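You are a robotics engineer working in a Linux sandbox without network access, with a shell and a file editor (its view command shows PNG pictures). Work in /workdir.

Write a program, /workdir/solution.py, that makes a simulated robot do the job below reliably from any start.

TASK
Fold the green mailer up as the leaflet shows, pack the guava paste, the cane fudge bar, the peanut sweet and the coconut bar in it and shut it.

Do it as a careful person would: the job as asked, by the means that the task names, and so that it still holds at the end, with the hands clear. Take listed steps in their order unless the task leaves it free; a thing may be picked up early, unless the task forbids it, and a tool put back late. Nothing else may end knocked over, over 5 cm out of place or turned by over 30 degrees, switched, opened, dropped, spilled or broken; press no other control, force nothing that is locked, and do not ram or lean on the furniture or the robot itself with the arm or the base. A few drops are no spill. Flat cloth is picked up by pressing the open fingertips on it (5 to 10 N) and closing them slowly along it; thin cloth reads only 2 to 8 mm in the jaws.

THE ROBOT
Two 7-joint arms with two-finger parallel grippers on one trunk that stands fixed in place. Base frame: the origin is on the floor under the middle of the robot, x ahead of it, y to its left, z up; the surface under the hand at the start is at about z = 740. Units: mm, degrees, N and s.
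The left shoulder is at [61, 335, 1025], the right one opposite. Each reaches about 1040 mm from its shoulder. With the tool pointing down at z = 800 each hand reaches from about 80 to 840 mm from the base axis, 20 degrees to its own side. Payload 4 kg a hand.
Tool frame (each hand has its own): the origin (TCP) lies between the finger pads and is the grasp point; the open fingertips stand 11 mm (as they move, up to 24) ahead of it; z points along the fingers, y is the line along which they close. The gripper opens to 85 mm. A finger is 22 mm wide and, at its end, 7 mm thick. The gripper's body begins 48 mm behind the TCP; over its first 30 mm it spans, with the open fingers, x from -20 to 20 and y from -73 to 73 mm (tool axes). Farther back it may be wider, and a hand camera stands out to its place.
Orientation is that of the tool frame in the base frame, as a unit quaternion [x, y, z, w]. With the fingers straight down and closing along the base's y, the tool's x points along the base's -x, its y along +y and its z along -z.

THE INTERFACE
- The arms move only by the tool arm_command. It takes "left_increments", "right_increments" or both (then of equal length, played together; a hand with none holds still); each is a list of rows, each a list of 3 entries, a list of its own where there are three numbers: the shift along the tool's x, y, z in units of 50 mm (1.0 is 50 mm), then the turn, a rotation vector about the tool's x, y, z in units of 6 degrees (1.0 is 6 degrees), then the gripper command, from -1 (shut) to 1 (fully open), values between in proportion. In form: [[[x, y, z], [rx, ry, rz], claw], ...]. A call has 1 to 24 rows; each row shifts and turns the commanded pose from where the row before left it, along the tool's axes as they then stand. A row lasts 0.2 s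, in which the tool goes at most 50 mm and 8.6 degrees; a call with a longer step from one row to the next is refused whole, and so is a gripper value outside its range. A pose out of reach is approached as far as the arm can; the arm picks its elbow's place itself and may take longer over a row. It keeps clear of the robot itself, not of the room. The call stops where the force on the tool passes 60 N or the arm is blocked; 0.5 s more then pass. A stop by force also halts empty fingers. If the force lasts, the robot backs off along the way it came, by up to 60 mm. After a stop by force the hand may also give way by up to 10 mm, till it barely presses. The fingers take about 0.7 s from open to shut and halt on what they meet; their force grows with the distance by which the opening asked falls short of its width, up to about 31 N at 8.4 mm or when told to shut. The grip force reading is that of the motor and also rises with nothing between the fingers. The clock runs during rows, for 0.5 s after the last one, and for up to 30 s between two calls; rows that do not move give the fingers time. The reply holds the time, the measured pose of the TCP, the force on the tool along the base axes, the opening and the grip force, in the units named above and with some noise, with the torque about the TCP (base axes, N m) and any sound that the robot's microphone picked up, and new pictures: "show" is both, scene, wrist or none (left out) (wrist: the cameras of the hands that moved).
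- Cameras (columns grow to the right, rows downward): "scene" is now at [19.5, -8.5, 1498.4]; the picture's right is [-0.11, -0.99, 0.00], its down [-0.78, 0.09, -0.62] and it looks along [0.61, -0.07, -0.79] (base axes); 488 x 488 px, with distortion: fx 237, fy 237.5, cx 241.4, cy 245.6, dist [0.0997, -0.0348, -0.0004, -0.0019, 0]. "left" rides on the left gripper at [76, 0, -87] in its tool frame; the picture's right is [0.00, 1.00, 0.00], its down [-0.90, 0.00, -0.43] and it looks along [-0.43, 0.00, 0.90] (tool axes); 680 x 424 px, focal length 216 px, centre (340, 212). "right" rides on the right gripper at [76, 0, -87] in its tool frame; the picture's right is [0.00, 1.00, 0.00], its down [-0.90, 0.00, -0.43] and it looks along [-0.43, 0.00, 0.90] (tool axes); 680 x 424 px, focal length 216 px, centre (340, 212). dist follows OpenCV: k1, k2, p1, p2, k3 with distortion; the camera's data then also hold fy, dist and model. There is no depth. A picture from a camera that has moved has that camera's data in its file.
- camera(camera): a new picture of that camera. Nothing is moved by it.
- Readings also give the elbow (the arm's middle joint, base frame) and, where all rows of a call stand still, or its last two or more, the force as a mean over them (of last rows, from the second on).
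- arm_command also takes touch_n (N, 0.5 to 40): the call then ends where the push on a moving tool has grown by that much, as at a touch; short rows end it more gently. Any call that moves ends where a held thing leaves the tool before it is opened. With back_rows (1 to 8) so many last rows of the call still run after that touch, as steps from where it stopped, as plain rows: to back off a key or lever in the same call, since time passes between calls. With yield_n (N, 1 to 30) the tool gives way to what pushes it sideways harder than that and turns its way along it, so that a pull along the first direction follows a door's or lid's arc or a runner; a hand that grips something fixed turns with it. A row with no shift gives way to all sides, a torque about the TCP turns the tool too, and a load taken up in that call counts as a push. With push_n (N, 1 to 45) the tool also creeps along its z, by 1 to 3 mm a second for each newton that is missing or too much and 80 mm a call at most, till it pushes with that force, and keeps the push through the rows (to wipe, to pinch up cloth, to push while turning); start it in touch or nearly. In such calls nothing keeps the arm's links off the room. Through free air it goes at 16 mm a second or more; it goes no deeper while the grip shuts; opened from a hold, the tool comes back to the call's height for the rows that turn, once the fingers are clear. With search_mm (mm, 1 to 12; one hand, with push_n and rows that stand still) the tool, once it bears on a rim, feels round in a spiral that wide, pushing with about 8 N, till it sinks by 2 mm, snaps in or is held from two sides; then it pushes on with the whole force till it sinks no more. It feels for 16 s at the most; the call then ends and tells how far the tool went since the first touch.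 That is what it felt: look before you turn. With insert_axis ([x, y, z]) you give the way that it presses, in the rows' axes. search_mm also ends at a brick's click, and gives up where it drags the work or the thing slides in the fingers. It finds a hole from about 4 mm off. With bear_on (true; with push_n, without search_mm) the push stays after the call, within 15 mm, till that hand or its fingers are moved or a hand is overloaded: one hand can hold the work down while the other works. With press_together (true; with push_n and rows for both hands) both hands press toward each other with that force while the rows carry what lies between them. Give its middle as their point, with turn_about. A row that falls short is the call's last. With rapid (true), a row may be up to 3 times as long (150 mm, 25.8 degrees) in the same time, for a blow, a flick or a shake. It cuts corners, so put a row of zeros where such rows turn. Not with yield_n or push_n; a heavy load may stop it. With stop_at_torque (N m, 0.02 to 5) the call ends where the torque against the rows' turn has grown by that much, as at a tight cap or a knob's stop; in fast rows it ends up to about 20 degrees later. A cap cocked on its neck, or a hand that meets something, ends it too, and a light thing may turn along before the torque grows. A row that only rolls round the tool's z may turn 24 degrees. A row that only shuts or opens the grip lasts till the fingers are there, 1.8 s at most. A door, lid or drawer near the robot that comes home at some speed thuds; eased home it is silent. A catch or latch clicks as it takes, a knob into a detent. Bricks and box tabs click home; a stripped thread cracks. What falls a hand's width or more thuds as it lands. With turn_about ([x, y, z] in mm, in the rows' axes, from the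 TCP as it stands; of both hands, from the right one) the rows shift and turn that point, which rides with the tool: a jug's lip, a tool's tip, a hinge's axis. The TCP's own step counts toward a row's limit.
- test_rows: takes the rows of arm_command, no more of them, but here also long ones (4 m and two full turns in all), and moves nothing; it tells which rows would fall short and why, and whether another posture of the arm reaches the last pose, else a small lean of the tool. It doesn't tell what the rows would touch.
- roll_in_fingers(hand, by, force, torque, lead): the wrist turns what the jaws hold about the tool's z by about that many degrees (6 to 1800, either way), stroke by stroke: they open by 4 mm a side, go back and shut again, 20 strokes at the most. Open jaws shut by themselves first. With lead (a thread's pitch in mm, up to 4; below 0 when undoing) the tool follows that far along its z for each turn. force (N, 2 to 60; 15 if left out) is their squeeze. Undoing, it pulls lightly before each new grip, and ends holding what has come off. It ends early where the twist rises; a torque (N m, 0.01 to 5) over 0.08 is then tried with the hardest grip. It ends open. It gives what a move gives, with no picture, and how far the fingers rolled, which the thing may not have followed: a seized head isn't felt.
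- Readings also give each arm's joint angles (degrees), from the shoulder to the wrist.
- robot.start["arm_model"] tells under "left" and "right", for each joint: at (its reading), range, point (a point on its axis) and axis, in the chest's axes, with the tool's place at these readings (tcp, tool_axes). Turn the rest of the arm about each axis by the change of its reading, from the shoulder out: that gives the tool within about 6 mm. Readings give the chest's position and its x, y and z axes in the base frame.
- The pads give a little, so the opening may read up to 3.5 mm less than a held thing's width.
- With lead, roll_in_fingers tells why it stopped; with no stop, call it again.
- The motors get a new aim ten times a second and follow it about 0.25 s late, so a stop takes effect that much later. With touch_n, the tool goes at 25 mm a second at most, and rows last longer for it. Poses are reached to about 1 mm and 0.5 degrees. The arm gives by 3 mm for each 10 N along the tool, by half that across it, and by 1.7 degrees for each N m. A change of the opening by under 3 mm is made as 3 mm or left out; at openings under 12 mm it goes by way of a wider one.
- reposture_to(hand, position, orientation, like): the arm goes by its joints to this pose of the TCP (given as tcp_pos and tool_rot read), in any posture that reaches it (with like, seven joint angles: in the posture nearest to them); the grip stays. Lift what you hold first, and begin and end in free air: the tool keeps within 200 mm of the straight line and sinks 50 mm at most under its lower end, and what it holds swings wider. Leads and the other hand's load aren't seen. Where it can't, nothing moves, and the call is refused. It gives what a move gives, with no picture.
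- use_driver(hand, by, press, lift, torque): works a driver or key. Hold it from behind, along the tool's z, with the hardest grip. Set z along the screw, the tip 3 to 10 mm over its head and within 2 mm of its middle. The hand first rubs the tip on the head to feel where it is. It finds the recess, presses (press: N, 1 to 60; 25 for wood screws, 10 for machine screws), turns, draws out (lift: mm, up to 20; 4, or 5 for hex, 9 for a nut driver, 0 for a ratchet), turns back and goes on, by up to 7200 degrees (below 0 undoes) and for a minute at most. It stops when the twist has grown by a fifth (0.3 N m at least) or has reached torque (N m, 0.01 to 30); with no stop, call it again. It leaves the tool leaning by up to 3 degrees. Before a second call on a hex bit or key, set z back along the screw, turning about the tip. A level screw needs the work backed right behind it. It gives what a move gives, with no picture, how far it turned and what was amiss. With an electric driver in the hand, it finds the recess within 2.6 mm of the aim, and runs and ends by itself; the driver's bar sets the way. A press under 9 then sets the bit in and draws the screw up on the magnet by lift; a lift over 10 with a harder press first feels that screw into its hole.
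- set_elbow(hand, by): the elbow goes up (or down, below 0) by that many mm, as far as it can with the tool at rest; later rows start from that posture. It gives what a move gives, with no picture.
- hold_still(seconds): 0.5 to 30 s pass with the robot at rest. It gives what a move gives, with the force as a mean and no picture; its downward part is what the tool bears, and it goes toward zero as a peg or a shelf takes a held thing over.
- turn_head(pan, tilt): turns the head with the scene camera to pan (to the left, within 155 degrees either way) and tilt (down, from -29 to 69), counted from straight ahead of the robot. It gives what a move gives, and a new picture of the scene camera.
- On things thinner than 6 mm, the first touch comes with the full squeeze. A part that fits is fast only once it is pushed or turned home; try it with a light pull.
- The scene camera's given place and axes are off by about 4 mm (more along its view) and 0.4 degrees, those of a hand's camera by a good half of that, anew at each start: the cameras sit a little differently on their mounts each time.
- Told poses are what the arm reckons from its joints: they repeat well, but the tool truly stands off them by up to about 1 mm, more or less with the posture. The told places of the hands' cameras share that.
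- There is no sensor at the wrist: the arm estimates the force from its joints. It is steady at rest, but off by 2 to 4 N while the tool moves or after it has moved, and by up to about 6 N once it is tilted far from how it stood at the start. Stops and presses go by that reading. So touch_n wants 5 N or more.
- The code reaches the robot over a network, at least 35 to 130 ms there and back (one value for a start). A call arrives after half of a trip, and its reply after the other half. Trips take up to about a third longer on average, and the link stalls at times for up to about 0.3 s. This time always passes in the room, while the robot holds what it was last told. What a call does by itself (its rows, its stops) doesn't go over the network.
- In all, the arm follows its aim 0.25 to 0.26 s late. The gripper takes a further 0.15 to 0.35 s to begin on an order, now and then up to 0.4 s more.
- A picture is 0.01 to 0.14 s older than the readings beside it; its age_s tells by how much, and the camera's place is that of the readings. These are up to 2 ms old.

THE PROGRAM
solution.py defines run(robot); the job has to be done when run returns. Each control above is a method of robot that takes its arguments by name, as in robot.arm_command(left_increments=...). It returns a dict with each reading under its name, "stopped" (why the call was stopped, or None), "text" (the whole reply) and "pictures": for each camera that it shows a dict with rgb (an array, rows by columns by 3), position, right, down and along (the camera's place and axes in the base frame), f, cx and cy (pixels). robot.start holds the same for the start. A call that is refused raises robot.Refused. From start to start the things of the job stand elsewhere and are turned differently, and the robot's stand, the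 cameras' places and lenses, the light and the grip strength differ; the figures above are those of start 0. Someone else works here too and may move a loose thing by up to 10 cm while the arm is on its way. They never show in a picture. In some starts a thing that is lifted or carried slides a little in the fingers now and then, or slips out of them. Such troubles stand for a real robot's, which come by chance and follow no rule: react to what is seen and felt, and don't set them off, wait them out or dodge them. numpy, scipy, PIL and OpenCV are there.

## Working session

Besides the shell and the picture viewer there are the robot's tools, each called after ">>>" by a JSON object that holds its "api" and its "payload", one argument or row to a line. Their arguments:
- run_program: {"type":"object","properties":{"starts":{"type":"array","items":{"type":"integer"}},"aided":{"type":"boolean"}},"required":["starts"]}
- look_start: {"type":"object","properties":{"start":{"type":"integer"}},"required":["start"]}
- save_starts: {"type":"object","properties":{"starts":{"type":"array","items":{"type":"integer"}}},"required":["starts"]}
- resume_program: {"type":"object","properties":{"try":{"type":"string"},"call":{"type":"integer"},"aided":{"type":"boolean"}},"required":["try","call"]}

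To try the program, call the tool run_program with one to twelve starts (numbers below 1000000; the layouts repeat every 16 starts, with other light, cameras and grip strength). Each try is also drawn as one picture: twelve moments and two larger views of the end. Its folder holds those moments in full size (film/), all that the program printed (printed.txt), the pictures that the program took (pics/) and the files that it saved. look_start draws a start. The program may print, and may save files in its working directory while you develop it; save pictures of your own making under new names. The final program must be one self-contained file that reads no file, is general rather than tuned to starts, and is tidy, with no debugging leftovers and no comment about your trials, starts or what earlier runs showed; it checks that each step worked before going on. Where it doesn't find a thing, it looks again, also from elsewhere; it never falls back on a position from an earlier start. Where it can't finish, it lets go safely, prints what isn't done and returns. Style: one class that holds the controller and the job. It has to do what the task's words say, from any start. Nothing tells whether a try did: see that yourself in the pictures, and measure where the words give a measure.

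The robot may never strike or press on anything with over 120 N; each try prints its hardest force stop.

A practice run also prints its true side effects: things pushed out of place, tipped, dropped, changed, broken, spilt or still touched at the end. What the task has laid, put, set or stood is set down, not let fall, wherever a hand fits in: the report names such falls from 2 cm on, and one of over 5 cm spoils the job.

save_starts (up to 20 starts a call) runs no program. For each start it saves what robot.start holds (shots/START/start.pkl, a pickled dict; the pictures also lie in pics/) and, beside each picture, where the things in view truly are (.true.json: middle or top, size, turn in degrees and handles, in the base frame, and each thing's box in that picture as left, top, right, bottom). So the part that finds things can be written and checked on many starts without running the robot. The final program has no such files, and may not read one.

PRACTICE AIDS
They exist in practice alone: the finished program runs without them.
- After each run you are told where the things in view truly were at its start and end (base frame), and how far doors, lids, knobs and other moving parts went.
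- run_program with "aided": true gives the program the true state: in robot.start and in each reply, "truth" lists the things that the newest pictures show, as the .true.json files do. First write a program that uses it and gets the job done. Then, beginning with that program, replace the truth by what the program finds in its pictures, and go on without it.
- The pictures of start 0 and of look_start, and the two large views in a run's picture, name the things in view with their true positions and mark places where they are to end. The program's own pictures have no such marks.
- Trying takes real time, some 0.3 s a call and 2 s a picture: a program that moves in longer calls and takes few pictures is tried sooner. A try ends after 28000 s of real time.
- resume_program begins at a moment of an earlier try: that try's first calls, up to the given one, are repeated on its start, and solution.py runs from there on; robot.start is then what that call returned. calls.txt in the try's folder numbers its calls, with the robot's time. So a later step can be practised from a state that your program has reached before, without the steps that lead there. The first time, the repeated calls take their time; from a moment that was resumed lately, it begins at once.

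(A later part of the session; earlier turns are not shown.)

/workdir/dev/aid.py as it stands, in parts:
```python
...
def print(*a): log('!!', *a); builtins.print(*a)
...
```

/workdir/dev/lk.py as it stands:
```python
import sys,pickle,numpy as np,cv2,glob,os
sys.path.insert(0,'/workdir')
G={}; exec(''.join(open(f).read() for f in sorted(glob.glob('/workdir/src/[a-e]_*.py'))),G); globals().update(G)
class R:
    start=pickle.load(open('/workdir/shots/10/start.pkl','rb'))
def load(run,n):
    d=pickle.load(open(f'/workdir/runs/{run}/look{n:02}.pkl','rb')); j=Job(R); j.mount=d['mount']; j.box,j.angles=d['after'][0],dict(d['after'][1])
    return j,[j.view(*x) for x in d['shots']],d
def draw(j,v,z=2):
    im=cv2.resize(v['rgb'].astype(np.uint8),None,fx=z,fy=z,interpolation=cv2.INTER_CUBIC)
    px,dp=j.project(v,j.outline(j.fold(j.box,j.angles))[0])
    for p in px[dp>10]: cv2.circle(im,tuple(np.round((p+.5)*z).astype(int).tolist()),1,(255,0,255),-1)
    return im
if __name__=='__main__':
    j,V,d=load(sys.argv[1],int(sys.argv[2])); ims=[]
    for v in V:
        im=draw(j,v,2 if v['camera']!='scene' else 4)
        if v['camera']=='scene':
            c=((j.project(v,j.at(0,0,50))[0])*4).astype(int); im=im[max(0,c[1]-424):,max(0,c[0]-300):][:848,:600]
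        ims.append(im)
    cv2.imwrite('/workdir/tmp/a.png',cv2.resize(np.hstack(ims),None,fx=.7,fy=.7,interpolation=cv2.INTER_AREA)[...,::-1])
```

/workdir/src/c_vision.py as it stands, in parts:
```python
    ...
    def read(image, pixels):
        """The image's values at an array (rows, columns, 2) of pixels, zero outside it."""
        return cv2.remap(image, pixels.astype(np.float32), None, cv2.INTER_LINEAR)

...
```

View /workdir/runs/026_start74/film.png

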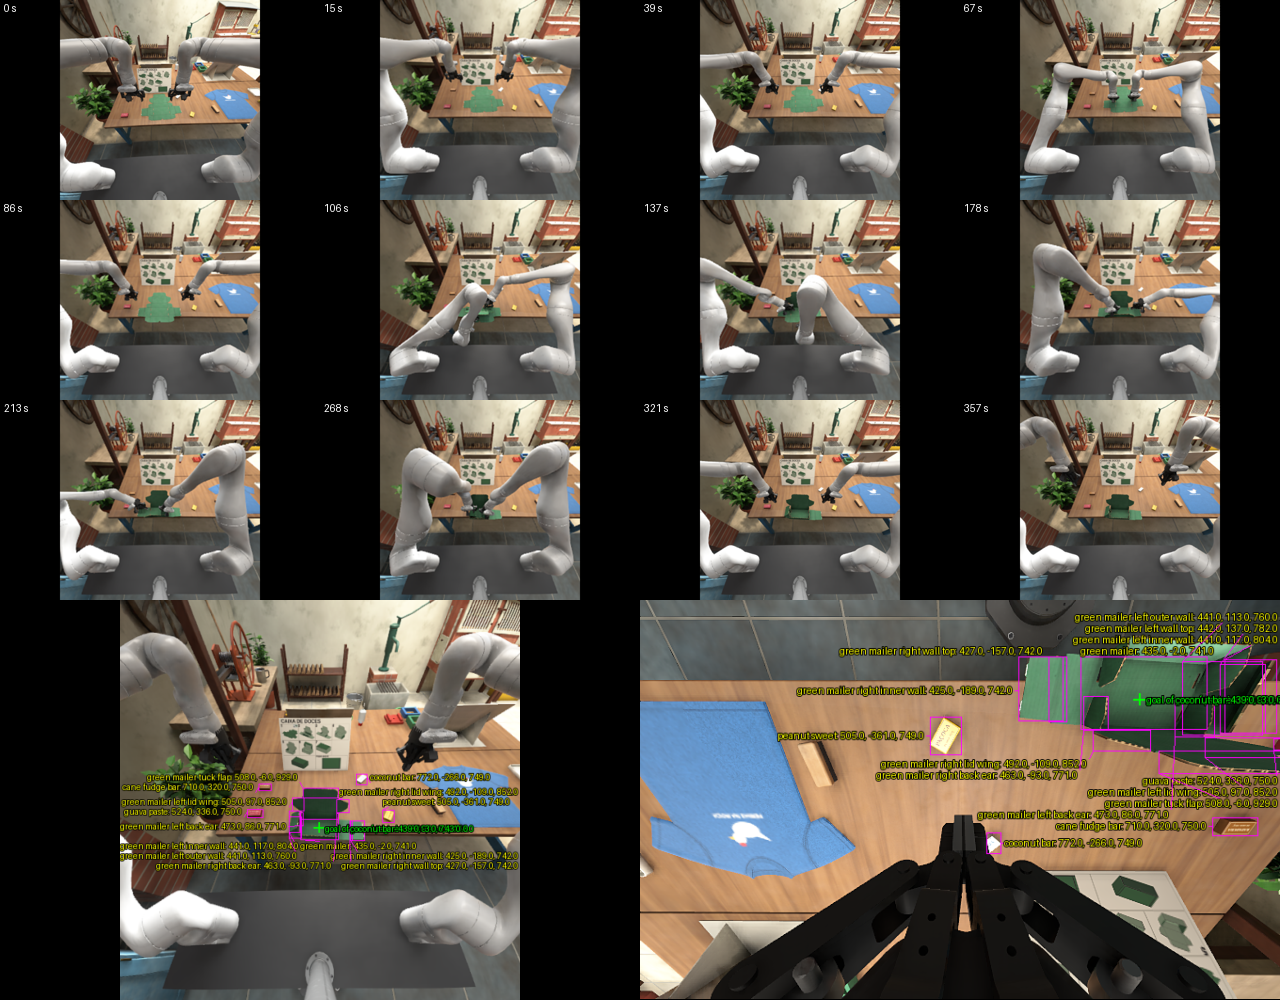

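```bash
cd /workdir && for r in runs/025_start*/ runs/026_start*/; do echo "-- $r $(grep -E 'look (square|overhang|right_side)' $r/log.txt | sed -E 's/ gw.*//; s/ *look //' | tr '\n' '|' | cut -c1-230)"; awk '/== step 8/{p=1} /== step 10/{p=0} p' $r/log.txt | grep -E 'side_wall|seat|click' | sed -E 's/\[side_wall:[0-9]+\] [0-9.]+//; s/\[seat:[0-9]+\] [0-9.]+/S/; s/ F=[-0-9,]+//; s/ *>> .*click.*/ CLICK/' | tr '\n' ';' | sed 's/;;*/;/g' | cut -c1-420; echo; done
```

```text
-- runs/025_start16/ square#27 463.3,1.9,-89.0 err 1.3,-0.1,0.0|overhang#28 436.0,-0.1,-89.2 err 1.0,-0.1,-0.2|overhang#29 433.2,-0.4,-89.4 err 0.2,-0.4,-0.4|right_side#30 434.1,-0.2,-89.2 err 1.1,-0.2,-0.2|
; L w=20.6/10N; L e=-1,1,3 w=9.1/28N; L e=-1,1,3;S; CLICK;S L e=-1,1,12;S; R e=-1,-1,2 w=22.4/16N; R e=1,-0,3 w=9.1/28N; R e=1,-0,4;S; CLICK;S R e=-0,0,11;S;

-- runs/025_start17/ square#19 462.1,2.8,-88.6 err -0.9,-0.2,0.4|overhang#20 434.3,-0.3,-89.5 err -0.7,-0.3,-0.5|right_side#21 437.2,-1.3,-89.4 err -0.8,-0.3,0.6|
; L w=21.4/13N; L e=-0,1,3 w=9.2/17N; L e=-0,1,4;S; CLICK;S L e=1,0,12;S; R w=27.1/2N; R e=-1,-1,2 w=21.4/14N; R e=1,-1,4 w=9.2/28N; R e=1,-1,4;S; CLICK;S R e=0,-1,12;S;

-- runs/025_start21/ square#24 462.9,4.0,-90.7 err -1.1,0.0,-0.7|overhang#25 433.7,0.9,-90.2 err -1.3,0.9,-0.2|right_side#26 437.0,1.7,-90.5 err 0.0,0.7,-0.5|
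; L w=22.0/13N; L e=-0,2,3 w=9.6/24N; L e=-1,1,3;S; CLICK;S L e=1,1,11;S; R w=27.3/3N; R w=23.2/13N; R e=2,0,3 w=9.3/17N; R e=2,0,3;S; CLICK;S R e=-1,-0,10;S;

-- runs/025_start24/ square#31 461.2,2.5,-89.6 err 0.2,0.5,0.4|overhang#32 434.1,0.7,-89.8 err -0.9,0.7,0.2|right_side#33 437.1,1.4,-89.4 err 0.1,0.4,0.6|
; L e=3,1,1 w=22.0/9N; L e=-0,1,3 w=9.3/27N; L e=-0,1,3;S; CLICK;S L e=0,-0,11;S; R e=-2,-1,2 w=22.3/11N; R e=0,-0,3 w=9.3/27N; R e=0,-1,3;S; CLICK;S R e=-1,-1,12;S;

-- runs/025_start27/ square#22 519.1,1.6,-88.6 err 1.1,-0.4,0.4|overhang#23 484.8,0.3,-89.2 err 0.8,-0.7,-0.2|right_side#24 487.6,-0.4,-89.4 err 1.6,-0.4,-0.4|
; L w=21.1/15N; L e=-1,2,3 w=9.7/28N; L e=-1,1,3;S; CLICK;S L e=0,1,12;S; R e=-0,-0,3 w=21.6/15N; R e=1,0,4 w=9.2/33N; R e=1,-0,4;S; CLICK;S R e=-0,-0,11;S;

-- runs/025_start30/ square#17 516.6,2.8,-89.4 err 0.6,-0.2,-0.4|overhang#18 483.9,0.2,-90.0 err -0.1,0.2,-0.0|right_side#19 485.7,0.4,-89.6 err -0.3,0.4,0.4|
; L e=2,1,1 w=22.4/10N; L e=-1,1,3 w=9.2/22N; L e=-1,1,3;S; CLICK;S L e=-0,2,12;S; R e=-2,-1,3 w=23.1/13N; R e=-2,-1,4 w=19.1/21N; R e=2,-1,4;S; CLICK;S R e=-0,-1,12;S;

-- runs/025_start4/ square#15 460.0,2.5,-90.1 err -1.0,-0.5,-0.1|overhang#16 433.7,1.0,-89.4 err -0.3,0.0,-0.4|right_side#17 435.3,1.6,-89.4 err -1.7,0.6,0.6|
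; L e=1,1,0; L e=3,1,2 w=21.6/10N; L e=0,1,3 w=9.2/24N; L e=0,1,4;S; CLICK;S L e=-1,1,12;S; R e=-2,-0,3 w=22.8/16N; R e=1,-0,4 w=9.2/30N; R e=1,-1,4;S; CLICK;S R e=0,-0,11;S;

-- runs/026_start18/ square#20 464.1,4.9,-90.3 err 1.1,-1.1,-0.3|overhang#21 435.4,0.6,-89.8 err 1.4,-0.4,0.2|right_side#22 437.3,-1.6,-90.0 err 1.3,-0.6,0.0|
; L e=-1,1,1; L e=1,1,2 w=20.9/14N; L e=-1,1,3 w=9.2/24N; L e=-1,1,3;S; CLICK;S L e=-0,1,11;S; R e=-1,-1,3; R e=-1,-0,4 w=22.9/21N; R e=1,-0,4 w=9.2/37N; R e=1,-0,4;S; CLICK;S R e=1,0,12;S;

-- runs/026_start19/ square#31 462.5,1.1,-88.0 err 0.5,-0.9,0.0|overhang#32 434.6,0.3,-89.3 err -0.4,-0.7,-0.3|right_side#33 436.4,-0.1,-89.1 err -0.6,-1.1,-0.1|
; L e=-1,1,2; L e=1,1,3 w=22.1/12N; L e=-1,1,4 w=9.2/23N; L e=-1,1,4;S; CLICK;S L e=1,1,11;S; R w=27.1/2N; R e=-1,-1,3 w=22.3/13N; R e=-2,-0,5 w=18.0/17N; R e=1,-0,4;S; CLICK;S R e=-0,-0,11;S;

-- runs/026_start22/ square#33 463.2,0.8,-88.6 err 0.2,-0.2,0.4|overhang#34 434.1,0.3,-89.3 err -0.9,-0.7,-0.3|right_side#35 437.1,0.4,-89.2 err 0.1,0.4,-0.2|
; L w=21.1/12N; L e=-1,2,4 w=9.6/16N; L e=-1,1,4;S; CLICK;S L e=0,2,11;S; R w=27.3/2N L e=0,3,3 w=9.6/37N; R w=27.3/2N; R w=22.3/17N; R e=2,1,3 w=9.6/30N; R e=2,0,3;S; CLICK;S R e=-0,1,11;S;

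-- runs/026_start23/ square#19 460.6,2.2,-89.7 err -0.4,0.2,0.3|overhang#20 433.4,-0.1,-89.7 err -0.6,-0.1,0.3|right_side#21 433.4,0.5,-89.9 err -0.6,0.5,0.1|
; L w=20.7/9N; L e=-0,2,4 w=9.2/20N; L e=-0,2,4;S; CLICK;S L e=0,1,11;S; R w=21.1/13N; R e=2,-1,4 w=9.2/24N; R e=2,-1,4;S; CLICK;S R e=0,-1,11;S;

-- runs/026_start25/ square#17 461.5,3.6,-89.5 err 0.5,-0.4,-0.5|overhang#18 434.0,0.2,-89.6 err -0.0,-0.8,-0.6|right_side#19 435.8,-1.2,-89.5 err 0.8,-0.2,0.5|
; L e=-1,2,1; R e=0,0,15 L w=16.8/1N; L w=16.8/1N; L w=9.1/37N;S; CLICK;S L e=1,0,11;S; R e=-1,-0,3 w=20.9/14N; R e=1,-0,3 w=9.1/38N; R e=1,-0,3;S; CLICK;S R e=-1,-0,11;S;

-- runs/026_start28/ square#32 464.2,1.7,-88.6 err 1.2,-0.3,0.4|overhang#33 435.6,0.3,-89.3 err 0.6,0.3,-0.3|right_side#34 437.7,0.7,-89.3 err 0.7,0.7,-0.3|
; L w=19.6/3N; L e=-1,2,3 w=9.2/20N; L e=-0,2,4;S; CLICK;S L e=1,1,12;S; R w=27.4/2N; R e=-1,-0,3 w=21.5/10N; R e=2,-0,4 w=9.2/27N; R e=2,-0,4;S; CLICK;S R e=-0,-1,12;S;

-- runs/026_start29/ square#17 462.0,0.8,-88.8 err 0.0,-0.2,0.2|overhang#18 435.4,0.1,-88.9 err 0.4,0.1,0.1|overhang#19 431.7,-0.1,-89.7 err -0.3,-0.1,0.3|right_side#20 431.8,-0.2,-89.6 err -0.2,0.8,0.4|
; L e=2,2,3 w=21.6/16N; L e=0,2,4 w=9.2/30N; L e=0,2,5;S; CLICK;S L e=-0,1,11;S; R e=0,-1,2; R e=-1,-0,3 w=22.8/21N; R e=2,-0,4 w=9.2/39N; R e=2,-1,4;S; CLICK;S R e=0,-1,12;S;

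-- runs/026_start31/ square#21 464.1,2.6,-88.5 err 1.1,-0.4,0.5|overhang#22 436.2,0.9,-89.4 err 1.2,-0.1,-0.4|overhang#23 432.1,-0.4,-89.7 err 1.1,0.6,0.3|right_side#24 433.3,-0.9,-89.6 err 1.3,0.1,0.4|
; L e=1,2,2 w=20.1/7N; L e=0,2,4 w=9.3/25N; L e=0,2,4;S; CLICK;S L e=-0,1,12;S; R w=20.4/6N; R e=0,-1,4 w=9.3/20N; R e=0,-1,4;S; CLICK;S R e=1,-2,12;S;

-- runs/026_start74/ square#15 461.2,3.5,-91.4 err -0.8,-0.5,-0.4|overhang#16 433.7,0.6,-90.7 err -1.3,-0.4,-0.7|
; L e=0,1,3 w=49.2/1N; L e=1,2,7 w=44.0/8N; L e=2,2,15 w=34.4/27N; L e=2,3,16 w=22.8/14N; L e=0,3,11 w=9.2/35N; L e=1,4,12;S;S L e=1,2,14;S;S L e=0,3,14;S;S L e=-0,-1,4;S;!! Trouble in rolling the left side in: the side wall's tabs do not click home; L e=0,0,0;
```

```bash
cd /workdir && ls runs/026_start74/film/ runs/026_start74/ | head -70; grep -h TRUE runs/026_start74/log.txt | head -1; grep -n 'look' runs/026_start74/log.txt | cut -c1-160
```

```text
runs/026_start74/:
calls.txt
film
film.png
joints.txt
log.txt
look00.pkl
look01.pkl
look02.pkl
look03.pkl
look04.pkl
look05.pkl
look06.pkl
look07.pkl
look08.pkl
look09.pkl
look10.pkl
look11.pkl
look12.pkl
look13.pkl
look14.pkl
look15.pkl
look16.pkl
look17.pkl
look18.pkl
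pics
printed.txt
solution.py
step0.pkl
step1.pkl
step2.pkl
step3.pkl
step4.pkl
step5.pkl
step6.pkl
step7.pkl
step8.pkl

runs/026_start74/film/:
00_0s.png
01_15s.png
02_39s.png
03_67s.png
04_86s.png
05_106s.png
06_137s.png
07_178s.png
08_213s.png
09_268s.png
10_321s.png
11_357s.png
   TRUE green[438.0, 1.0, 741.0]-92.0 guava[524.0, 336.0, 750.0]-89.0 cane [710.0, 320.0, 750.0]-90.0 peanu[505.0, -361.0, 749.0]149.0 cocon[772.0, -266.0, 749.0]136.0 Linn=70 Lwin=1 Rbacear=91 back=85 Rfroear=92 front=75 Lbacear=90 Ltop=29 Lfroear=88 Lout=38 green[438.0, 1.0, 741.0]-92.0 guava[524.0, 336.0, 750.0]-89.0 cane [710.0, 320.0, 750.0]-90.0 peanu[505.0, -361.0, 749.0]149.0 cocon[772.0, -266.0, 749.0]136.0 Linn=69 Lwin=1
14:  look position#1 569.3,-44.9,-87.1 err 0.3,0.1,-0.1 gw 0.96,0.000
30:  look position#4 569.2,-45.0,-87.1 err 0.2,-0.0,-0.1 gw 0.96,0.000
33:  look slide#5 569.6,-44.6,-87.1 err 0.6,0.4,-0.1 gw 0.61,0.004
37:  look slide#6 470.8,-4.6,-89.3 err -0.2,0.4,-0.3 gw 0.62,0.002
41:  look slide#7 461.8,-0.4,-90.0 err -0.2,0.6,-0.0 gw 0.63,0.002
44:  look position#8 461.5,-0.5,-90.0 err -0.5,0.5,-0.0 gw 0.95,0.000
48:  look back_wall#9 461.4,-0.4,-90.0 err -0.6,0.6,-0.0 gw 1.00,0.000
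60:  look back_wall#10 460.4,-0.1,-89.9 err -0.6,-0.1,0.1 back=86/87 gw 0.68,0.008
74:  look front_wall#11 460.1,0.8,-89.9 err -0.9,0.8,0.1 front=89/87 gw 0.84,0.013
85:  look ears#12 460.6,0.3,-89.9 err -0.4,0.3,0.1 Rfroear=90/94 Rbacear=90/92 gw 0.84,0.019
92:  look ears#13 458.4,2.3,-90.2 err -1.6,-0.7,-0.2 gw 0.86,0.000
102:  look ears#14 458.9,2.7,-90.2 err -1.1,-0.3,-0.2 Lbacear=90/91 gw 0.85,0.006
110:  look square#15 461.2,3.5,-91.4 err -0.8,-0.5,-0.4 gw 0.82,0.003
120:  look overhang#16 433.7,0.6,-90.7 err -1.3,-0.4,-0.7 gw 0.81,0.003
148:  look left_side#17 432.9,-2.8,-93.0 err -1.1,0.2,0.0 Lout=90/39 Ltop=90/29 Linn=90/68 gw 0.93,0.006
167:  look left_side#18 433.4,-2.8,-93.0 err -1.6,-0.8,0.0 Lout=90/40 Ltop=90/29 Linn=90/68 gw 0.93,0.006
```

```bash
cd /workdir && cat > tmp/t23.py <<'E'
import pickle,glob,re,os
for r in sorted(glob.glob('runs/02[5-9]_start*/')):
    L=open(r+'log.txt').read(); n=[int(x) for x in re.findall(r'look overhang#(\d+)',L)]
    m=[int(x) for x in re.findall(r'look right_side#(\d+)',L)]
    o=[]
    for k in n[-1:]+m[:1]:
        d=pickle.load(open(f'{r}look{k:02}.pkl','rb')); T=d['truth']; a=d['after'][1]
        g=lambda s:'%5.1f'%T['green mailer '+s]['now'] if 'green mailer '+s in T else '  -  '
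        o.append(f"F{g('front wall')}({a['front']:.0f}) B{g('back wall')}({a['back']:.0f}) Lf{g('left front ear')} Lb{g('left back ear')} Rf{g('right front ear')} Rb{g('right back ear')}")
    print(r[5:-1].ljust(12),' | '.join(o))
E
python3 tmp/t23.py; sed -n 140,160p runs/026_start74/calls.txt | cut -c1-150
```

```text
025_start16  F 87.6(90) B 83.8(83) Lf 92.8 Lb 92.4 Rf 88.2 Rb 92.1 | F 87.9(90) B 87.8(87) Lf 89.5 Lb 89.5 Rf  -   Rb  -  
025_start17  F 87.2(90) B 84.5(84) Lf 94.0 Lb  -   Rf 87.7 Rb 92.2 | F 88.0(90) B 87.9(87) Lf 89.5 Lb 89.5 Rf  -   Rb  -  
025_start21  F 87.4(90) B 84.7(85) Lf 94.2 Lb  -   Rf 91.1 Rb 92.2 | F 88.0(90) B 88.0(87) Lf 89.5 Lb 89.5 Rf  -   Rb  -  
025_start24  F 87.3(90) B 84.8(83) Lf 93.4 Lb 92.6 Rf 88.9 Rb 92.4 | F 87.9(91) B 87.9(87) Lf 89.5 Lb 89.5 Rf  -   Rb  -  
025_start27  F 86.9(89) B 84.4(84) Lf 93.7 Lb  -   Rf 90.0 Rb 92.6 | F 87.9(90) B 87.9(87) Lf 89.5 Lb 89.5 Rf  -   Rb  -  
025_start30  F 86.8(89) B 84.5(84) Lf 93.7 Lb  -   Rf 90.6 Rb 92.1 | F 87.9(91) B 87.9(86) Lf 89.5 Lb 89.5 Rf  -   Rb  -  
025_start4   F 87.8(90) B 84.9(85) Lf 94.3 Lb  -   Rf 87.5 Rb 92.2 | F 88.0(90) B 87.9(87) Lf 89.5 Lb 89.5 Rf  -   Rb  -  
026_start18  F 87.7(89) B 84.5(84) Lf  -   Lb 93.0 Rf 88.2 Rb 91.8 | F 88.0(90) B 87.9(88) Lf 89.5 Lb 89.5 Rf  -   Rb  -  
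026_start19  F 87.4(87) B 84.7(84) Lf 93.7 Lb  -   Rf 87.4 Rb 91.8 | F 87.9(90) B 87.9(87) Lf 89.5 Lb 89.5 Rf  -   Rb  -  
026_start22  F 87.6(90) B 84.6(84) Lf 95.4 Lb  -   Rf 89.7 Rb 92.3 | F 87.9(90) B 87.8(87) Lf 89.5 Lb 89.5 Rf  -   Rb  -  
026_start23  F 87.7(90) B 84.4(84) Lf 95.3 Lb  -   Rf 88.5 Rb 91.8 | F 87.9(90) B 87.9(87) Lf 89.5 Lb 89.5 Rf  -   Rb  -  
026_start25  F 87.3(90) B 84.0(84) Lf  -   Lb 93.0 Rf 89.1 Rb 91.5 | F 87.9(90) B 87.8(87) Lf 89.6 Lb 89.6 Rf  -   Rb  -  
026_start28  F 87.6(90) B 84.5(84) Lf 93.0 Lb  -   Rf 89.3 Rb 92.3 | F 88.0(90) B 87.9(87) Lf 89.5 Lb 89.5 Rf  -   Rb  -  
026_start29  F 87.9(90) B 85.2(85) Lf 93.1 Lb 92.8 Rf 89.2 Rb 92.5 | F 87.9(90) B 87.8(87) Lf 89.5 Lb 89.5 Rf  -   Rb  -  
026_start31  F 87.3(90) B 84.2(83) Lf  -   Lb 92.8 Rf 87.7 Rb 91.5 | F 87.9(90) B 87.9(87) Lf 89.5 Lb 89.5 Rf  -   Rb  -  
026_start74  F 72.4(75) B 85.2(84) Lf  -   Lb 91.3 Rf 92.1 Rb 91.4
140 253.9 s camera
141 254.0 s camera
142 255.0 s arm_command
143 255.9 s arm_command
144 257.1 s arm_command
145 259.5 s arm_command
146 263.4 s arm_command
147 265.0 s arm_command
148 267.6 s arm_command
149 269.8 s arm_command
150 271.5 s arm_command
151 272.9 s arm_command
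152 275.0 s arm_command
153 278.0 s arm_command
154 279.1 s arm_command
155 280.6 s arm_command
156 282.6 s arm_command
157 283.5 s arm_command
158 286.0 s arm_command
159 286.7 s arm_command
160 289.7 s arm_command
```

```bash
cd /workdir && python3 dev/lk.py 026_start74 16; cat tmp/p3.py
```

```text
GIVE_UP=True
def setup(r): r.load('sim6.pkl')
def plan(j): j.resume('tmp/s_start11',6); j.last=7; j.work()
```

View /workdir/tmp/a.png

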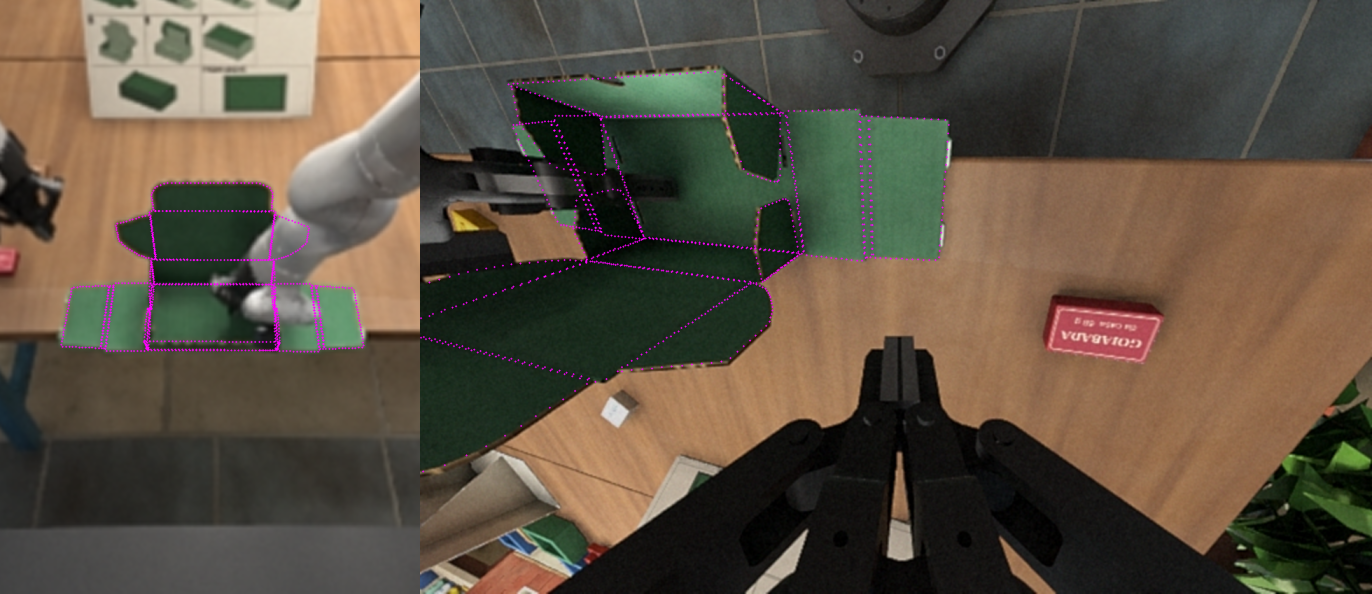

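```bash
cd /workdir && cat > tmp/t24.py <<'E'
import pickle,glob,re,os
for r in sorted(glob.glob('runs/02[5-9]_start*/')):
    L=open(r+'log.txt').read(); n=re.findall(r'look (front_wall|ears|square|overhang)#(\d+)',L)
    o=[]
    for nm,k in n:
        d=pickle.load(open(f'{r}look{int(k):02}.pkl','rb')); T=d['truth']; a=d['after'][1]
        g=lambda s:'%.0f'%T['green mailer '+s]['now'] if 'green mailer '+s in T else '-'
        o.append(f"{nm[:3]} {g('front wall')}({a['front']:.0f})/{g('back wall')}({a['back']:.0f})")
    print(r[5:-1].ljust(12),' '.join(o))
E
python3 tmp/t24.py; awk '/== step 4/{p=1} /== step 7/{p=0} p' runs/026_start74/log.txt | cut -c1-120 | tr '\n' ';'; echo; echo; awk '/== step 4/{p=1} /== step 7/{p=0} p' runs/026_start25/log.txt | cut -c1-120| tr '\n' ';'
```

```text
025_start16  fro 87(89)/81(80) ear 81(83)/79(77) ear 82(84)/79(78) ear 82(84)/75(74) squ 88(90)/87(87) ove 88(90)/84(84) ove 88(90)/84(83)
025_start17  fro 87(89)/82(81) ear 80(82)/78(77) ear 82(84)/78(78) ear 82(84)/77(76) squ 87(89)/87(87) ove 87(90)/84(84)
025_start21  fro 87(89)/82(81) ear 79(82)/78(76) ear 79(82)/78(77) ear 78(81)/76(76) squ 86(89)/87(88) ove 87(90)/85(85)
025_start24  fro 87(102)/82(81) ear 79(103)/79(77) ear 82(103)/79(78) ear 81(103)/78(77) squ 87(89)/87(86) ove 87(90)/85(83)
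025_start27  fro 86(88)/82(80) ear 80(82)/77(75) ear 82(84)/77(77) ear 81(83)/76(75) squ 87(89)/87(87) ove 87(89)/84(84)
025_start30  fro 86(88)/82(81) ear 77(79)/78(76) ear 77(79)/78(77) ear 79(81)/77(76) squ 86(88)/87(87) ove 87(89)/84(84)
025_start4   fro 87(89)/83(82) ear 80(82)/78(76) ear 83(82)/78(77) ear 81(83)/75(74) squ 88(90)/87(87) ove 88(90)/85(85)
026_start18  fro 87(90)/82(81) ear 81(83)/78(77) ear 84(85)/78(77) ear 83(85)/75(73) squ 88(89)/87(86) ove 88(89)/84(84)
026_start19  fro 87(89)/82(81) ear 81(83)/78(77) ear 82(83)/78(78) ear 82(83)/74(74) squ 87(87)/87(87) ove 87(87)/85(84)
026_start22  fro 87(89)/82(81) ear 80(83)/77(76) ear 83(85)/77(77) ear 83(85)/76(75) squ 88(89)/87(87) ove 88(90)/85(84)
026_start23  fro 87(90)/82(81) ear 79(82)/78(77) ear 82(84)/78(78) ear 82(84)/78(77) squ 88(90)/87(87) ove 88(90)/84(84)
026_start25  fro 87(89)/82(81) ear 80(82)/77(76) ear 83(85)/77(77) ear 83(85)/77(77) squ 87(89)/86(87) ove 87(90)/84(84)
026_start28  fro 87(90)/82(81) ear 80(82)/78(77) ear 82(84)/78(77) ear 82(84)/76(75) squ 88(90)/87(86) ove 88(90)/84(84)
026_start29  fro 88(90)/82(79) ear 80(82)/79(78) ear 82(83)/79(76) ear 81(84)/77(77) squ 88(90)/88(87) ove 88(90)/85(85) ove 88(90)/85(85)
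026_start31  fro 87(89)/82(81) ear 81(83)/78(76) ear 83(85)/78(77) ear 83(85)/77(76) squ 87(89)/87(86) ove 87(89)/84(83) ove 87(90)/84(83)
026_start74  fro 87(89)/82(81) ear 77(80)/80(78) ear 77(80)/80(79) ear 77(80)/77(75) squ 79(81)/88(87) ove 72(75)/85(84)
== step 4 turning the right ears in call 94 t=168.4;[ear:966] 171.3;[ear:967] 176.3;[ear:968] 178.4;[ear:969] 180.5;[ear:966] 183.8;[ear:967] 188.8;[ear:968] 190.4;[ear:969] 191.9;[ears:982] 194.3;  look ears#12 460.6,0.3,-89.9 err -0.4,0.3,0.1 Rfroear=90/94 Rbacear=90/92 gw 0.84,0.019;== step 5 turning the left ears in call 105 t=194.3;[let_go:889] 197.0;[hold:885] 197.8;[press:875] 199.9;[press:876] 201.0 R e=1,-0,15 F=8,-7,30;[ears:977] 202.2;  look ears#13 458.4,2.3,-90.2 err -1.6,-0.7,-0.2 gw 0.86,0.000;[ear:966] 205.0;[ear:967] 210.5;[ear:968] 213.1;[ear:969] 215.2;[ear:966] 217.9;[ear:967] 223.3;[ear:968] 226.2;[ear:969] 228.4;[ears:982] 230.2;  look ears#14 458.9,2.7,-90.2 err -1.1,-0.3,-0.2 Lbacear=90/91 gw 0.85,0.006;== step 6 squaring the walls call 123 t=230.2;[square:998] 233.6;[square:999] 235.3;[square:1000] 239.1;[square:1001] 240.9 L e=-4,5,1 F=-2,9,-2;[square:1002] 242.4 L e=-3,0,1 F=-1,2,-2;[square:1004] 245.1;  look square#15 461.2,3.5,-91.4 err -0.8,-0.5,-0.4 gw 0.82,0.003;

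== step 4 turning the right ears in call 110 t=196.9;[ear:966] 200.6;[ear:967] 205.7;[ear:968] 208.4;[ear:969] 210.6;[ear:966] 213.8;[ear:967] 218.8;[ear:968] 221.2;[ear:969] 222.6;[ears:982] 224.2;  look ears#14 462.7,0.5,-89.0 err 0.7,-0.5,-0.0 Rfroear=90/94 Rbacear=90/92 gw 0.85,0.020;== step 5 turning the left ears in call 121 t=224.2;[let_go:889] 227.4;[hold:885] 228.2;[press:875] 230.3;[press:876] 231.5 R e=-0,0,15 F=5,-8,30;[ears:977] 232.6;  look ears#15 460.7,3.0,-89.3 err 0.7,0.0,-0.3 gw 0.87,0.000;[ear:966] 236.1;[ear:967] 241.6;[ear:968] 244.7;[ear:969] 246.8;[ear:966] 249.5;[ear:967] 254.8;[ear:968] 256.8;[ear:969] 258.3;[ears:982] 260.7;  look ears#16 460.9,3.5,-89.3 err -0.1,-0.5,-0.3 Lbacear=90/93 gw 0.86,0.005;== step 6 squaring the walls call 139 t=260.7;[square:998] 264.0;[square:999] 265.8;[square:1000] 269.6;[square:1001] 272.1;[square:1002] 274.2;[square:1004] 276.9;  look square#17 461.5,3.6,-89.5 err 0.5,-0.4,-0.5 gw 0.84,0.002;
```

```bash
cd /workdir && cat sur/go.py | head -40; wc -l sur/sim.py; cat sur/sim.py | cut -c1-260 | head -150
```

```text
# go.py start file.py...  : run an experiment on the stand-in
import sys,os,time; sys.path.insert(0,'/workdir/sur')
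from sim import *
st=int(sys.argv[1]); d=f'/workdir/tmp/s_start{st}'; os.makedirs(d,exist_ok=True)
src=''.join(open(x).read() for x in sys.argv[2:]); os.chdir(d); open('log.txt','w').close()
G={}; exec(compile(src,'prog','exec'),G)
r=Sim(st,**G.get('SIMKW',{})); t=time.time()
if 'setup' in G: G['setup'](r)
try: G['run'](r)
finally:
    if r.film: r.sheet('/workdir/tmp/f.png',G.get('COLS',4))
    print('real',round(time.time()-t))
260 sur/sim.py
"""Local stand-in for the robot: floating compliant hands, a creased blank, sweets."""
import numpy as np, mujoco, pickle, json, cv2, copy, os
from scipy.spatial.transform import Rotation as Rot
from scipy.spatial import ConvexHull
from kin import Arm, segdist, rotvec, rod
TH=2.5
def f(v,k=1e-3): return ' '.join(f'{x*k:.6f}' for x in np.ravel(v))
def mir(P,su=1,sv=1): return [(u*su,v*sv) for u,v in P]
def rect(a,b,c,d): return [(a,c),(b,c),(b,d),(a,d)]
EAR=[(89.5,57),(134,57),(139,60),(139,93),(115,108.3),(89.5,108.5)]
WING=[(82,114),(96,118),(110,129),(122,142),(131,160),(131,193),(82,210)]
TUCK=[(-77.5,217),(77.5,217),(77.5,251),(72.2,263.7),(59.5,269),(-59.5,269),(-72.2,263.7),(-77.5,251)]
PARTS={'base':(None,None,None,rect(-93,93,-54,54),0),
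 'front wall':('base',(0,-54),(-1,0),rect(-89.5,89.5,-110,-54),180),
 'back wall':('base',(0,54),(1,0),rect(-89.5,89.5,54,112),180),
 'lid':('back wall',(0,112),(1,0),rect(-83,83,112,217),166),
 'tuck flap':('lid',(0,217),(1,0),TUCK,155)}
for n,su in(('right',1),('left',-1)):
    ax=(0,-su)
    PARTS[n+' front ear']=('front wall',(89.5*su,0),ax,mir(EAR,su,-1),52)
    PARTS[n+' back ear']=('back wall',(89.5*su,0),ax,mir(EAR,su,1),52)
    PARTS[n+' outer wall']=('base',(93*su,0),ax,mir(rect(93,150.5,-54,54),su),108)
    PARTS[n+' wall top']=(n+' outer wall',(150.5*su,0),ax,mir(rect(150.5,157.5,-51,51),su),102)
    PARTS[n+' inner wall']=(n+' wall top',(157.5*su,0),ax,mir([(157.5,-51),(212,-48),(212,48),(157.5,51)],su),102)
    PARTS[n+' lid wing']=('lid',(82*su,0),ax,mir(WING,su),96)
SWEETS={'guava paste':((66,40,20),'.75 .15 .15'),'cane fudge bar':((64,38,20),'.5 .3 .15'),'peanut sweet':((58,38,18),'.9 .75 .1'),'coconut bar':((68,34,18),'.95 .95 .95')}
class Refused(Exception): pass
class Sim:
    Refused=Refused
    def __init__(s,start=10,pose=None,My=.25,ey=14.3,muT=.45,muC=.4,sweets=None,edge=None,law=None):
        s.st=pickle.load(open(f'/workdir/shots/{start%16}/start.pkl','rb'))
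        T={t['name']:t for t in json.load(open(f'/workdir/shots/{start%16}/pics/000_scene.true.json'))['things']}
        for c in('left','right'):
            for t in json.load(open(f'/workdir/shots/{start%16}/pics/000_{c}.true.json'))['things']: T.setdefault(t['name'],t)
        pose=pose or (*T['green mailer']['centre'][:2],T['green mailer']['yaw'])
        s.edge=edge or (462 if start%16 in(11,14) else 407); s.ey=np.radians(ey); s.law=law
        s.meshes=[]; X=[]
        def mesh(V): s.meshes.append(f'<mesh name="m{len(s.meshes)}" vertex="{f(V)}"/>'); return f'm{len(s.meshes)-1}'
        def prism(P,x0,x1): return mesh([(x,y,z) for x in(x0,x1) for y,z in P])
        def part(n):
            par,h,ax,P,L=PARTS[n]; P=np.array(P,float); area=ConvexHull(P).volume
            if len(P)==4 and 'inner' not in n and 'ear' not in n:
                g=f'type="box" pos="{f([*P.mean(0),0])}" size="{f([*np.ptp(P,axis=0)/2,TH/2])}"'
            else: g=f'type="mesh" mesh="{mesh([(u,v,w) for u,v in P for w in(-TH/2,TH/2)])}"'
            o=f'<geom name="{n}" {g} mass="{area*.5e-6}" friction="{muC}" rgba=".25 .55 .35 1" contype="1" conaffinity="7"/>'
            if par:
                k=My*L/180/s.ey
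                o+=f'<joint name="{n}" pos="{f([*h,0])}" axis="{ax[0]} {ax[1]} 0" stiffness="{k}" damping="{k*.02}" armature="2e-5" frictionloss="{k*.018}" range="-60 {120 if "top" in n or "inner" in n else 178}"/>'
            else: o+='<freejoint name="base"/>'
            for c in PARTS:
                if PARTS[c][0]==n: o+=f'<body name="{c}">{part(c)}</body>'
            return o
        X.append(f'<body name="base" pos="{f([pose[0],pose[1],740+TH/2])}" euler="0 0 {pose[2]}">{part("base")}</body>')
        for i,(n,(sz,col)) in enumerate(SWEETS.items()):
            t=T.get(n,{'centre':[600,[350,420,-400,-470][i]],'yaw':0}); c=(sweets or {}).get(n,(*t['centre'][:2],t['yaw']))
            X.append(f'<body name="{n}" pos="{f([c[0],c[1],740+sz[2]/2])}" euler="0 0 {c[2]}"><freejoint name="{n}"/><geom name="{n}" type="box" size="{f(sz,.5e-3)}" mass=".05" friction=".5" rgba="{col} 1" contype="1" conaffinity="7"/></body>')
        EQ=[];TE=[];AC=[]
        for h,ct,ca in(('left',2,5),('right',4,3)):
            G=lambda n,g,col='.15 .15 .15',mu=.5,m=.01: f'<geom name="{h[0]}.{n}" {g} rgba="{col} 1" contype="{ct}" conaffinity="{ca}" friction="{mu}" priority="1" mass="{m}"/>'
            box=lambda a,b,c,d,e,g_: f'type="box" pos="{f([(a+b)/2,(c+d)/2,(e+g_)/2])}" size="{f([(b-a)/2,(d-c)/2,(g_-e)/2])}"'
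            o=G('palm','type="mesh" mesh="%s"'%mesh([(x*a,y*b,z) for x,y,z in((15,14,-60),(19.5,30,-70),(30,40,-90),(37.5,22,-103),(20,42,-103)) for a in(1,-1) for b in(1,-1)]))
            o+=G('body','type="cylinder" pos="0 0 -.1225" size=".039 .0195"')+G('wrist','type="cylinder" pos="0 0 -.245" size=".046 .103"','.8 .8 .8')
            o+=G('plug',box(-55,-30,-14,14,-118,-85))+G('cam',box(65,92,-14,14,-112,-84))+G('vis',box(35,80,-46,46,-175,-140),'.7 .7 .7')
            for k,yaw in(('a',0),('b',180)):
                n=h[0]+k; lim='solimplimit="0.95 0.99 0.001" solreflimit="0.005 1"'
                o+=f'''<body pos="0 0 -.1384" euler="0 0 {yaw}" gravcomp="1">
 <body name="{n}d" pos="0 .0306011 .054904" gravcomp="1"><joint name="{n}d" axis="1 0 0" range="0 45.84" armature=".005" damping=".1" {lim}/>{G(k+'driver','type="mesh" mesh="%s"'%prism([(-6,-6),(-6,6),(37,2),(37,-10)],-10,10))}
  <body name="{n}c" pos="0 .0315 -.0041" gravcomp="1"><joint name="{n}c" axis="1 0 0" range="-90 0" armature=".001" {lim}/>{G(k+'coupler','type="mesh" mesh="%s"'%prism([(-5,-5),(5,-5),(11,50),(1,52)],-13.5,13.5))}</body></body>
 <body name="{n}s" pos="0 .0132 .0609" gravcomp="1"><joint name="{n}s" axis="1 0 0" range="-17 45.84" armature=".001" stiffness=".2" springref="150" damping=".00125"/>{G(k+'link','type="mesh" mesh="%s"'%prism([(-6,0),(0,-6),(43,44),(37,50),(31,46)],-19.5,19.5)
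  <body name="{n}f" pos="0 .055 .0375" gravcomp="1"><joint name="{n}f" axis="1 0 0" pos="0 -.018 .0065" range="-50 50" armature=".001" {lim}/>{G(k+'follower','type="mesh" mesh="%s"'%prism([(5,-3),(4,5),(-11,12),(-23,12),(-23,2),(0,-5)],-13.5,13.5))}
   {G(k+'back',box(-11,11,-18.5,-13.5,10,45))}{G(k+'pad',box(-11,11,-25.5,-18.5,13.5,51),'.45 .45 .45',.9)}</body></body></body>'''
                EQ.append(f'<connect anchor="0 0 0" body1="{n}f" body2="{n}c" solimp="0.95 0.99 0.001" solref="0.005 1"/>')
            n=h[0]; EQ.append(f'<joint joint1="{n}ad" joint2="{n}bd" solimp="0.95 0.99 0.001" solref="0.005 1"/>')
            TE.append(f'<fixed name="{h}"><joint joint="{n}ad" coef=".5"/><joint joint="{n}bd" coef=".5"/></fixed>')
            AC.append(f'<position name="{h}" tendon="{h}" kp="45" kv="1.5" forcerange="-3.4 3.4"/>')
            q=s.st[h+'_tool_rot']
            X.append(f'<body name="{h}" pos="{f(s.st[h+"_tcp_pos"])}" quat="{q[3]} {q[0]} {q[1]} {q[2]}" gravcomp="1"><joint name="{h}" type="free"/><inertial pos="0 0 0" mass="2" diaginertia=".03 .03 .03"/>{o}</body>')
        xml=f'''<mujoco><option timestep=".001" cone="elliptic" impratio="10" integrator="implicitfast"><flag multiccd="enable"/></option>
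<default><geom solref=".004 1" solimp=".95 .99 .001"/></default><asset>{''.join(s.meshes)}</asset><worldbody>
<geom name="table" type="box" pos="{f([s.edge+400,-300,720])}" size=".4 .85 .02" friction="{muT}" priority="1" rgba=".6 .4 .27 1" contype="1" conaffinity="7"/>
<geom name="floor" type="plane" size="3 3 .1" contype="1" conaffinity="7"/>
{''.join(X)}</worldbody><equality>{''.join(EQ)}</equality><tendon>{''.join(TE)}</tendon><actuator>{''.join(AC)}</actuator></mujoco>'''
        s.m=m=mujoco.MjModel.from_xml_string(xml); s.d=d=mujoco.MjData(m)
        s.hinges=[n for n in PARTS if n!='base']; s.ha=np.array([m.joint(n).qposadr[0] for n in s.hinges])
        s.H={}; s.hj=np.array([m.joint(n).id for n in s.hinges]); s.k0=m.jnt_stiffness[s.hj].copy(); s.qm=np.zeros(len(s.hj)); s.keep=.67; s.close={}
        for h in('left','right'):
            j=m.joint(h); da=j.dofadr[0]; m.dof_damping[da:da+3]=130; m.dof_damping[da+3:da+6]=2.
            R=Rot.from_quat(s.st[h+'_tool_rot']).as_matrix(); p=np.array(s.st[h+'_tcp_pos'],float)
            s.H[h]=dict(b=m.body(h).id,qa=j.qposadr[0],da=da,cmd=(p,R),aim=(p.copy(),R.copy()),g=85.,ga=0.,arm=Arm(s.st,h),F=np.zeros(3),M=np.zeros(3))
        s.head=list(s.st['head pan, tilt']); s.latched={}; s.touch={}; s.warn=[]; s.faces=None; s.film=[]; s.filmdt=None; s.tf=0
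        mujoco.mj_forward(m,d); s.run(.05); s.start=s.reply(None,'',[]); s.start['arm_model']=s.st['arm_model']
    def save(s,fn): pickle.dump((s.d.qpos.copy(),s.m.qpos_spring.copy(),{h:(H['cmd'],H['aim'],H['g'],H['ga'],H['arm'].q) for h,H in s.H.items()},s.latched,s.d.time,s.qm),open(fn,'wb'))
    def load(s,fn):
        q,sp,Hs,s.latched,s.d.time,s.qm=pickle.load(open(fn,'rb')); s.d.qpos[:]=q; s.m.qpos_spring[:]=sp; s.d.qvel[:]=0; s.tf=s.d.time
        for h,v in Hs.items(): H=s.H[h]; H['cmd'],H['aim'],H['g'],H['ga'],H['arm'].q=v
        mujoco.mj_forward(s.m,s.d); s.run(.05); s.start=s.reply(None,'',[]); s.start['arm_model']=s.st['arm_model']
    def set(s,**a):
        for n,v in a.items():
            i=s.ha[s.hinges.index(n.replace('_',' '))]; s.d.qpos[i]=s.m.qpos_spring[i]=np.radians(v)
        mujoco.mj_forward(s.m,s.d)
    def pose(s,h):
        b=s.H[h]['b']; return s.d.xpos[b]*1000,s.d.xmat[b].reshape(3,3).copy()
    def run(s,T,goal=None):
        m,d=s.m,s.d; n=max(1,int(round(T/.004))); seg={}
        for h,H in s.H.items():
            p0,R0=H['aim']; p1,R1=(goal or {}).get(h,H['aim']); rv=rotvec(R0.T@R1); a=np.linalg.norm(rv)
            seg[h]=(p0,(p1-p0)/n,R0,rod(rv/a,a/n) if a>1e-9 else np.eye(3),rv/T)
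            H['aim']=(p1,R1)
        Rk={h:v[2] for h,v in seg.items()}
        for i in range(n):
            for k,(h,H) in enumerate(s.H.items()):
                p0,dp,_,dR,w=seg[h]; Rk[h]=Rk[h]@dR; b=H['b']; R=d.xmat[b].reshape(3,3)
                e=p0+dp*(i+1)-d.xpos[b]*1000; F=e*(2.6,2.6,1.7); M=rotvec(Rk[h]@R.T)*34
                H['F']=-F; H['M']=-M; d.xfrc_applied[b,:3]=F+130*dp/4; d.xfrc_applied[b,3:]=M+2*(R@w)
                ga=np.radians(40.06)-np.arcsin((H['g']/2-5.5)/57.5) if H['g']>.3 else .9
                H['ga']+=np.clip(ga-H['ga'],-.0046,.0046); d.ctrl[k]=H['ga']
            q=d.qpos[s.ha]; r=m.qpos_spring[s.ha]
            s.qm=np.maximum(s.qm,q); sb=np.maximum(s.ey,.5*s.qm)
            r=np.maximum(r,np.minimum(q-s.ey,np.where(q>0,.5*q,9))); r=r+np.maximum(0,np.minimum(q-s.ey,s.keep*(q-.297))-r)*.004/8*(q>0); r=np.minimum(r,q+sb)
            m.qpos_spring[s.ha]=r; m.jnt_stiffness[s.hj]=s.k0*s.ey/sb*np.interp(s.qm,[.5,1.],[1,.8])
            for side in s.latched:
                for x in(' outer wall',' wall top',' inner wall'): m.qpos_spring[s.ha[s.hinges.index(side+x)]]=np.pi/2
            mujoco.mj_step(m,d,4)
            if i%10==0: s.contacts()
        if s.filmdt and d.time>=s.tf: s.tf=d.time+s.filmdt; s.snap()
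    def contacts(s):
        m,d=s.m,s.d; c6=np.zeros(6); now={}
        for i in range(d.ncon):
            c=d.contact[i]; a,b=m.geom(c.geom1).name,m.geom(c.geom2).name
            if (a in PARTS or a in SWEETS) and b=='table' or (b in PARTS or b in SWEETS) and a=='table': continue
            mujoco.mj_contactForce(m,d,i,c6); k=tuple(sorted(x[:2]+x[3:] if x[1]=='.' and x[2] in'ab' and x[2:] not in('body',) else x for x in(a,b))); now[k]=now.get(k,0)+c6[0]
        for k,v in now.items(): s.touch[k]=max(s.touch.get(k,0),v)
        B=d.body('base')
        for side,su in(('left',-1),('right',1)):
            I=d.body(side+' inner wall'); t=B.xmat.reshape(3,3).T@(I.xpos+I.xmat.reshape(3,3)@np.array([.212*su,0,0])-B.xpos)*1000
            if side not in s.latched and t[2]<6 and 84.5<t[0]*su<90: s.latched[side]=1; s.warn.append('click, click '+side)
    def angles(s): return {n:float(np.degrees(s.d.qpos[a])) for n,a in zip(s.hinges,s.ha)}
    def truth(s):
        o=[]
        for n in['base',*SWEETS]:
            b=s.d.body(n); R=b.xmat.reshape(3,3)
            o.append(dict(name='green mailer' if n=='base' else n,centre=np.round(b.xpos*1000,1).tolist(),yaw=round(float(np.degrees(np.arctan2(R[1,0],R[0,0]))),1),tilt=round(float(np.degrees(np.arccos(min(1,R[2,2])))),1)))
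        return o+[dict(name='green mailer '+n,now=round(a,1)) for n,a in s.angles().items()]
    def cam(s,c):
        if c=='scene':
            pan,tilt=np.radians(s.head); al=np.array([np.cos(pan)*np.cos(tilt),np.sin(pan)*np.cos(tilt),-np.sin(tilt)]); r=np.array([np.sin(pan),-np.cos(pan),0])
            return dict(position=np.array([19.5,-8.5,1498.4]),right=r,down=np.cross(al,r),along=al,f=237.,cx=244.,cy=244.,size=(488,488))
        p,R=s.pose(c); a=np.radians(25.5)
        return dict(position=p+R@[76,0,-87],right=R[:,1],down=R@[-np.cos(a),0,-np.sin(a)],along=R@[-np.sin(a),0,np.cos(a)],f=216.,cx=340.,cy=212.,size=(680,424))
    def reply(s,stopped,text,cams):
```

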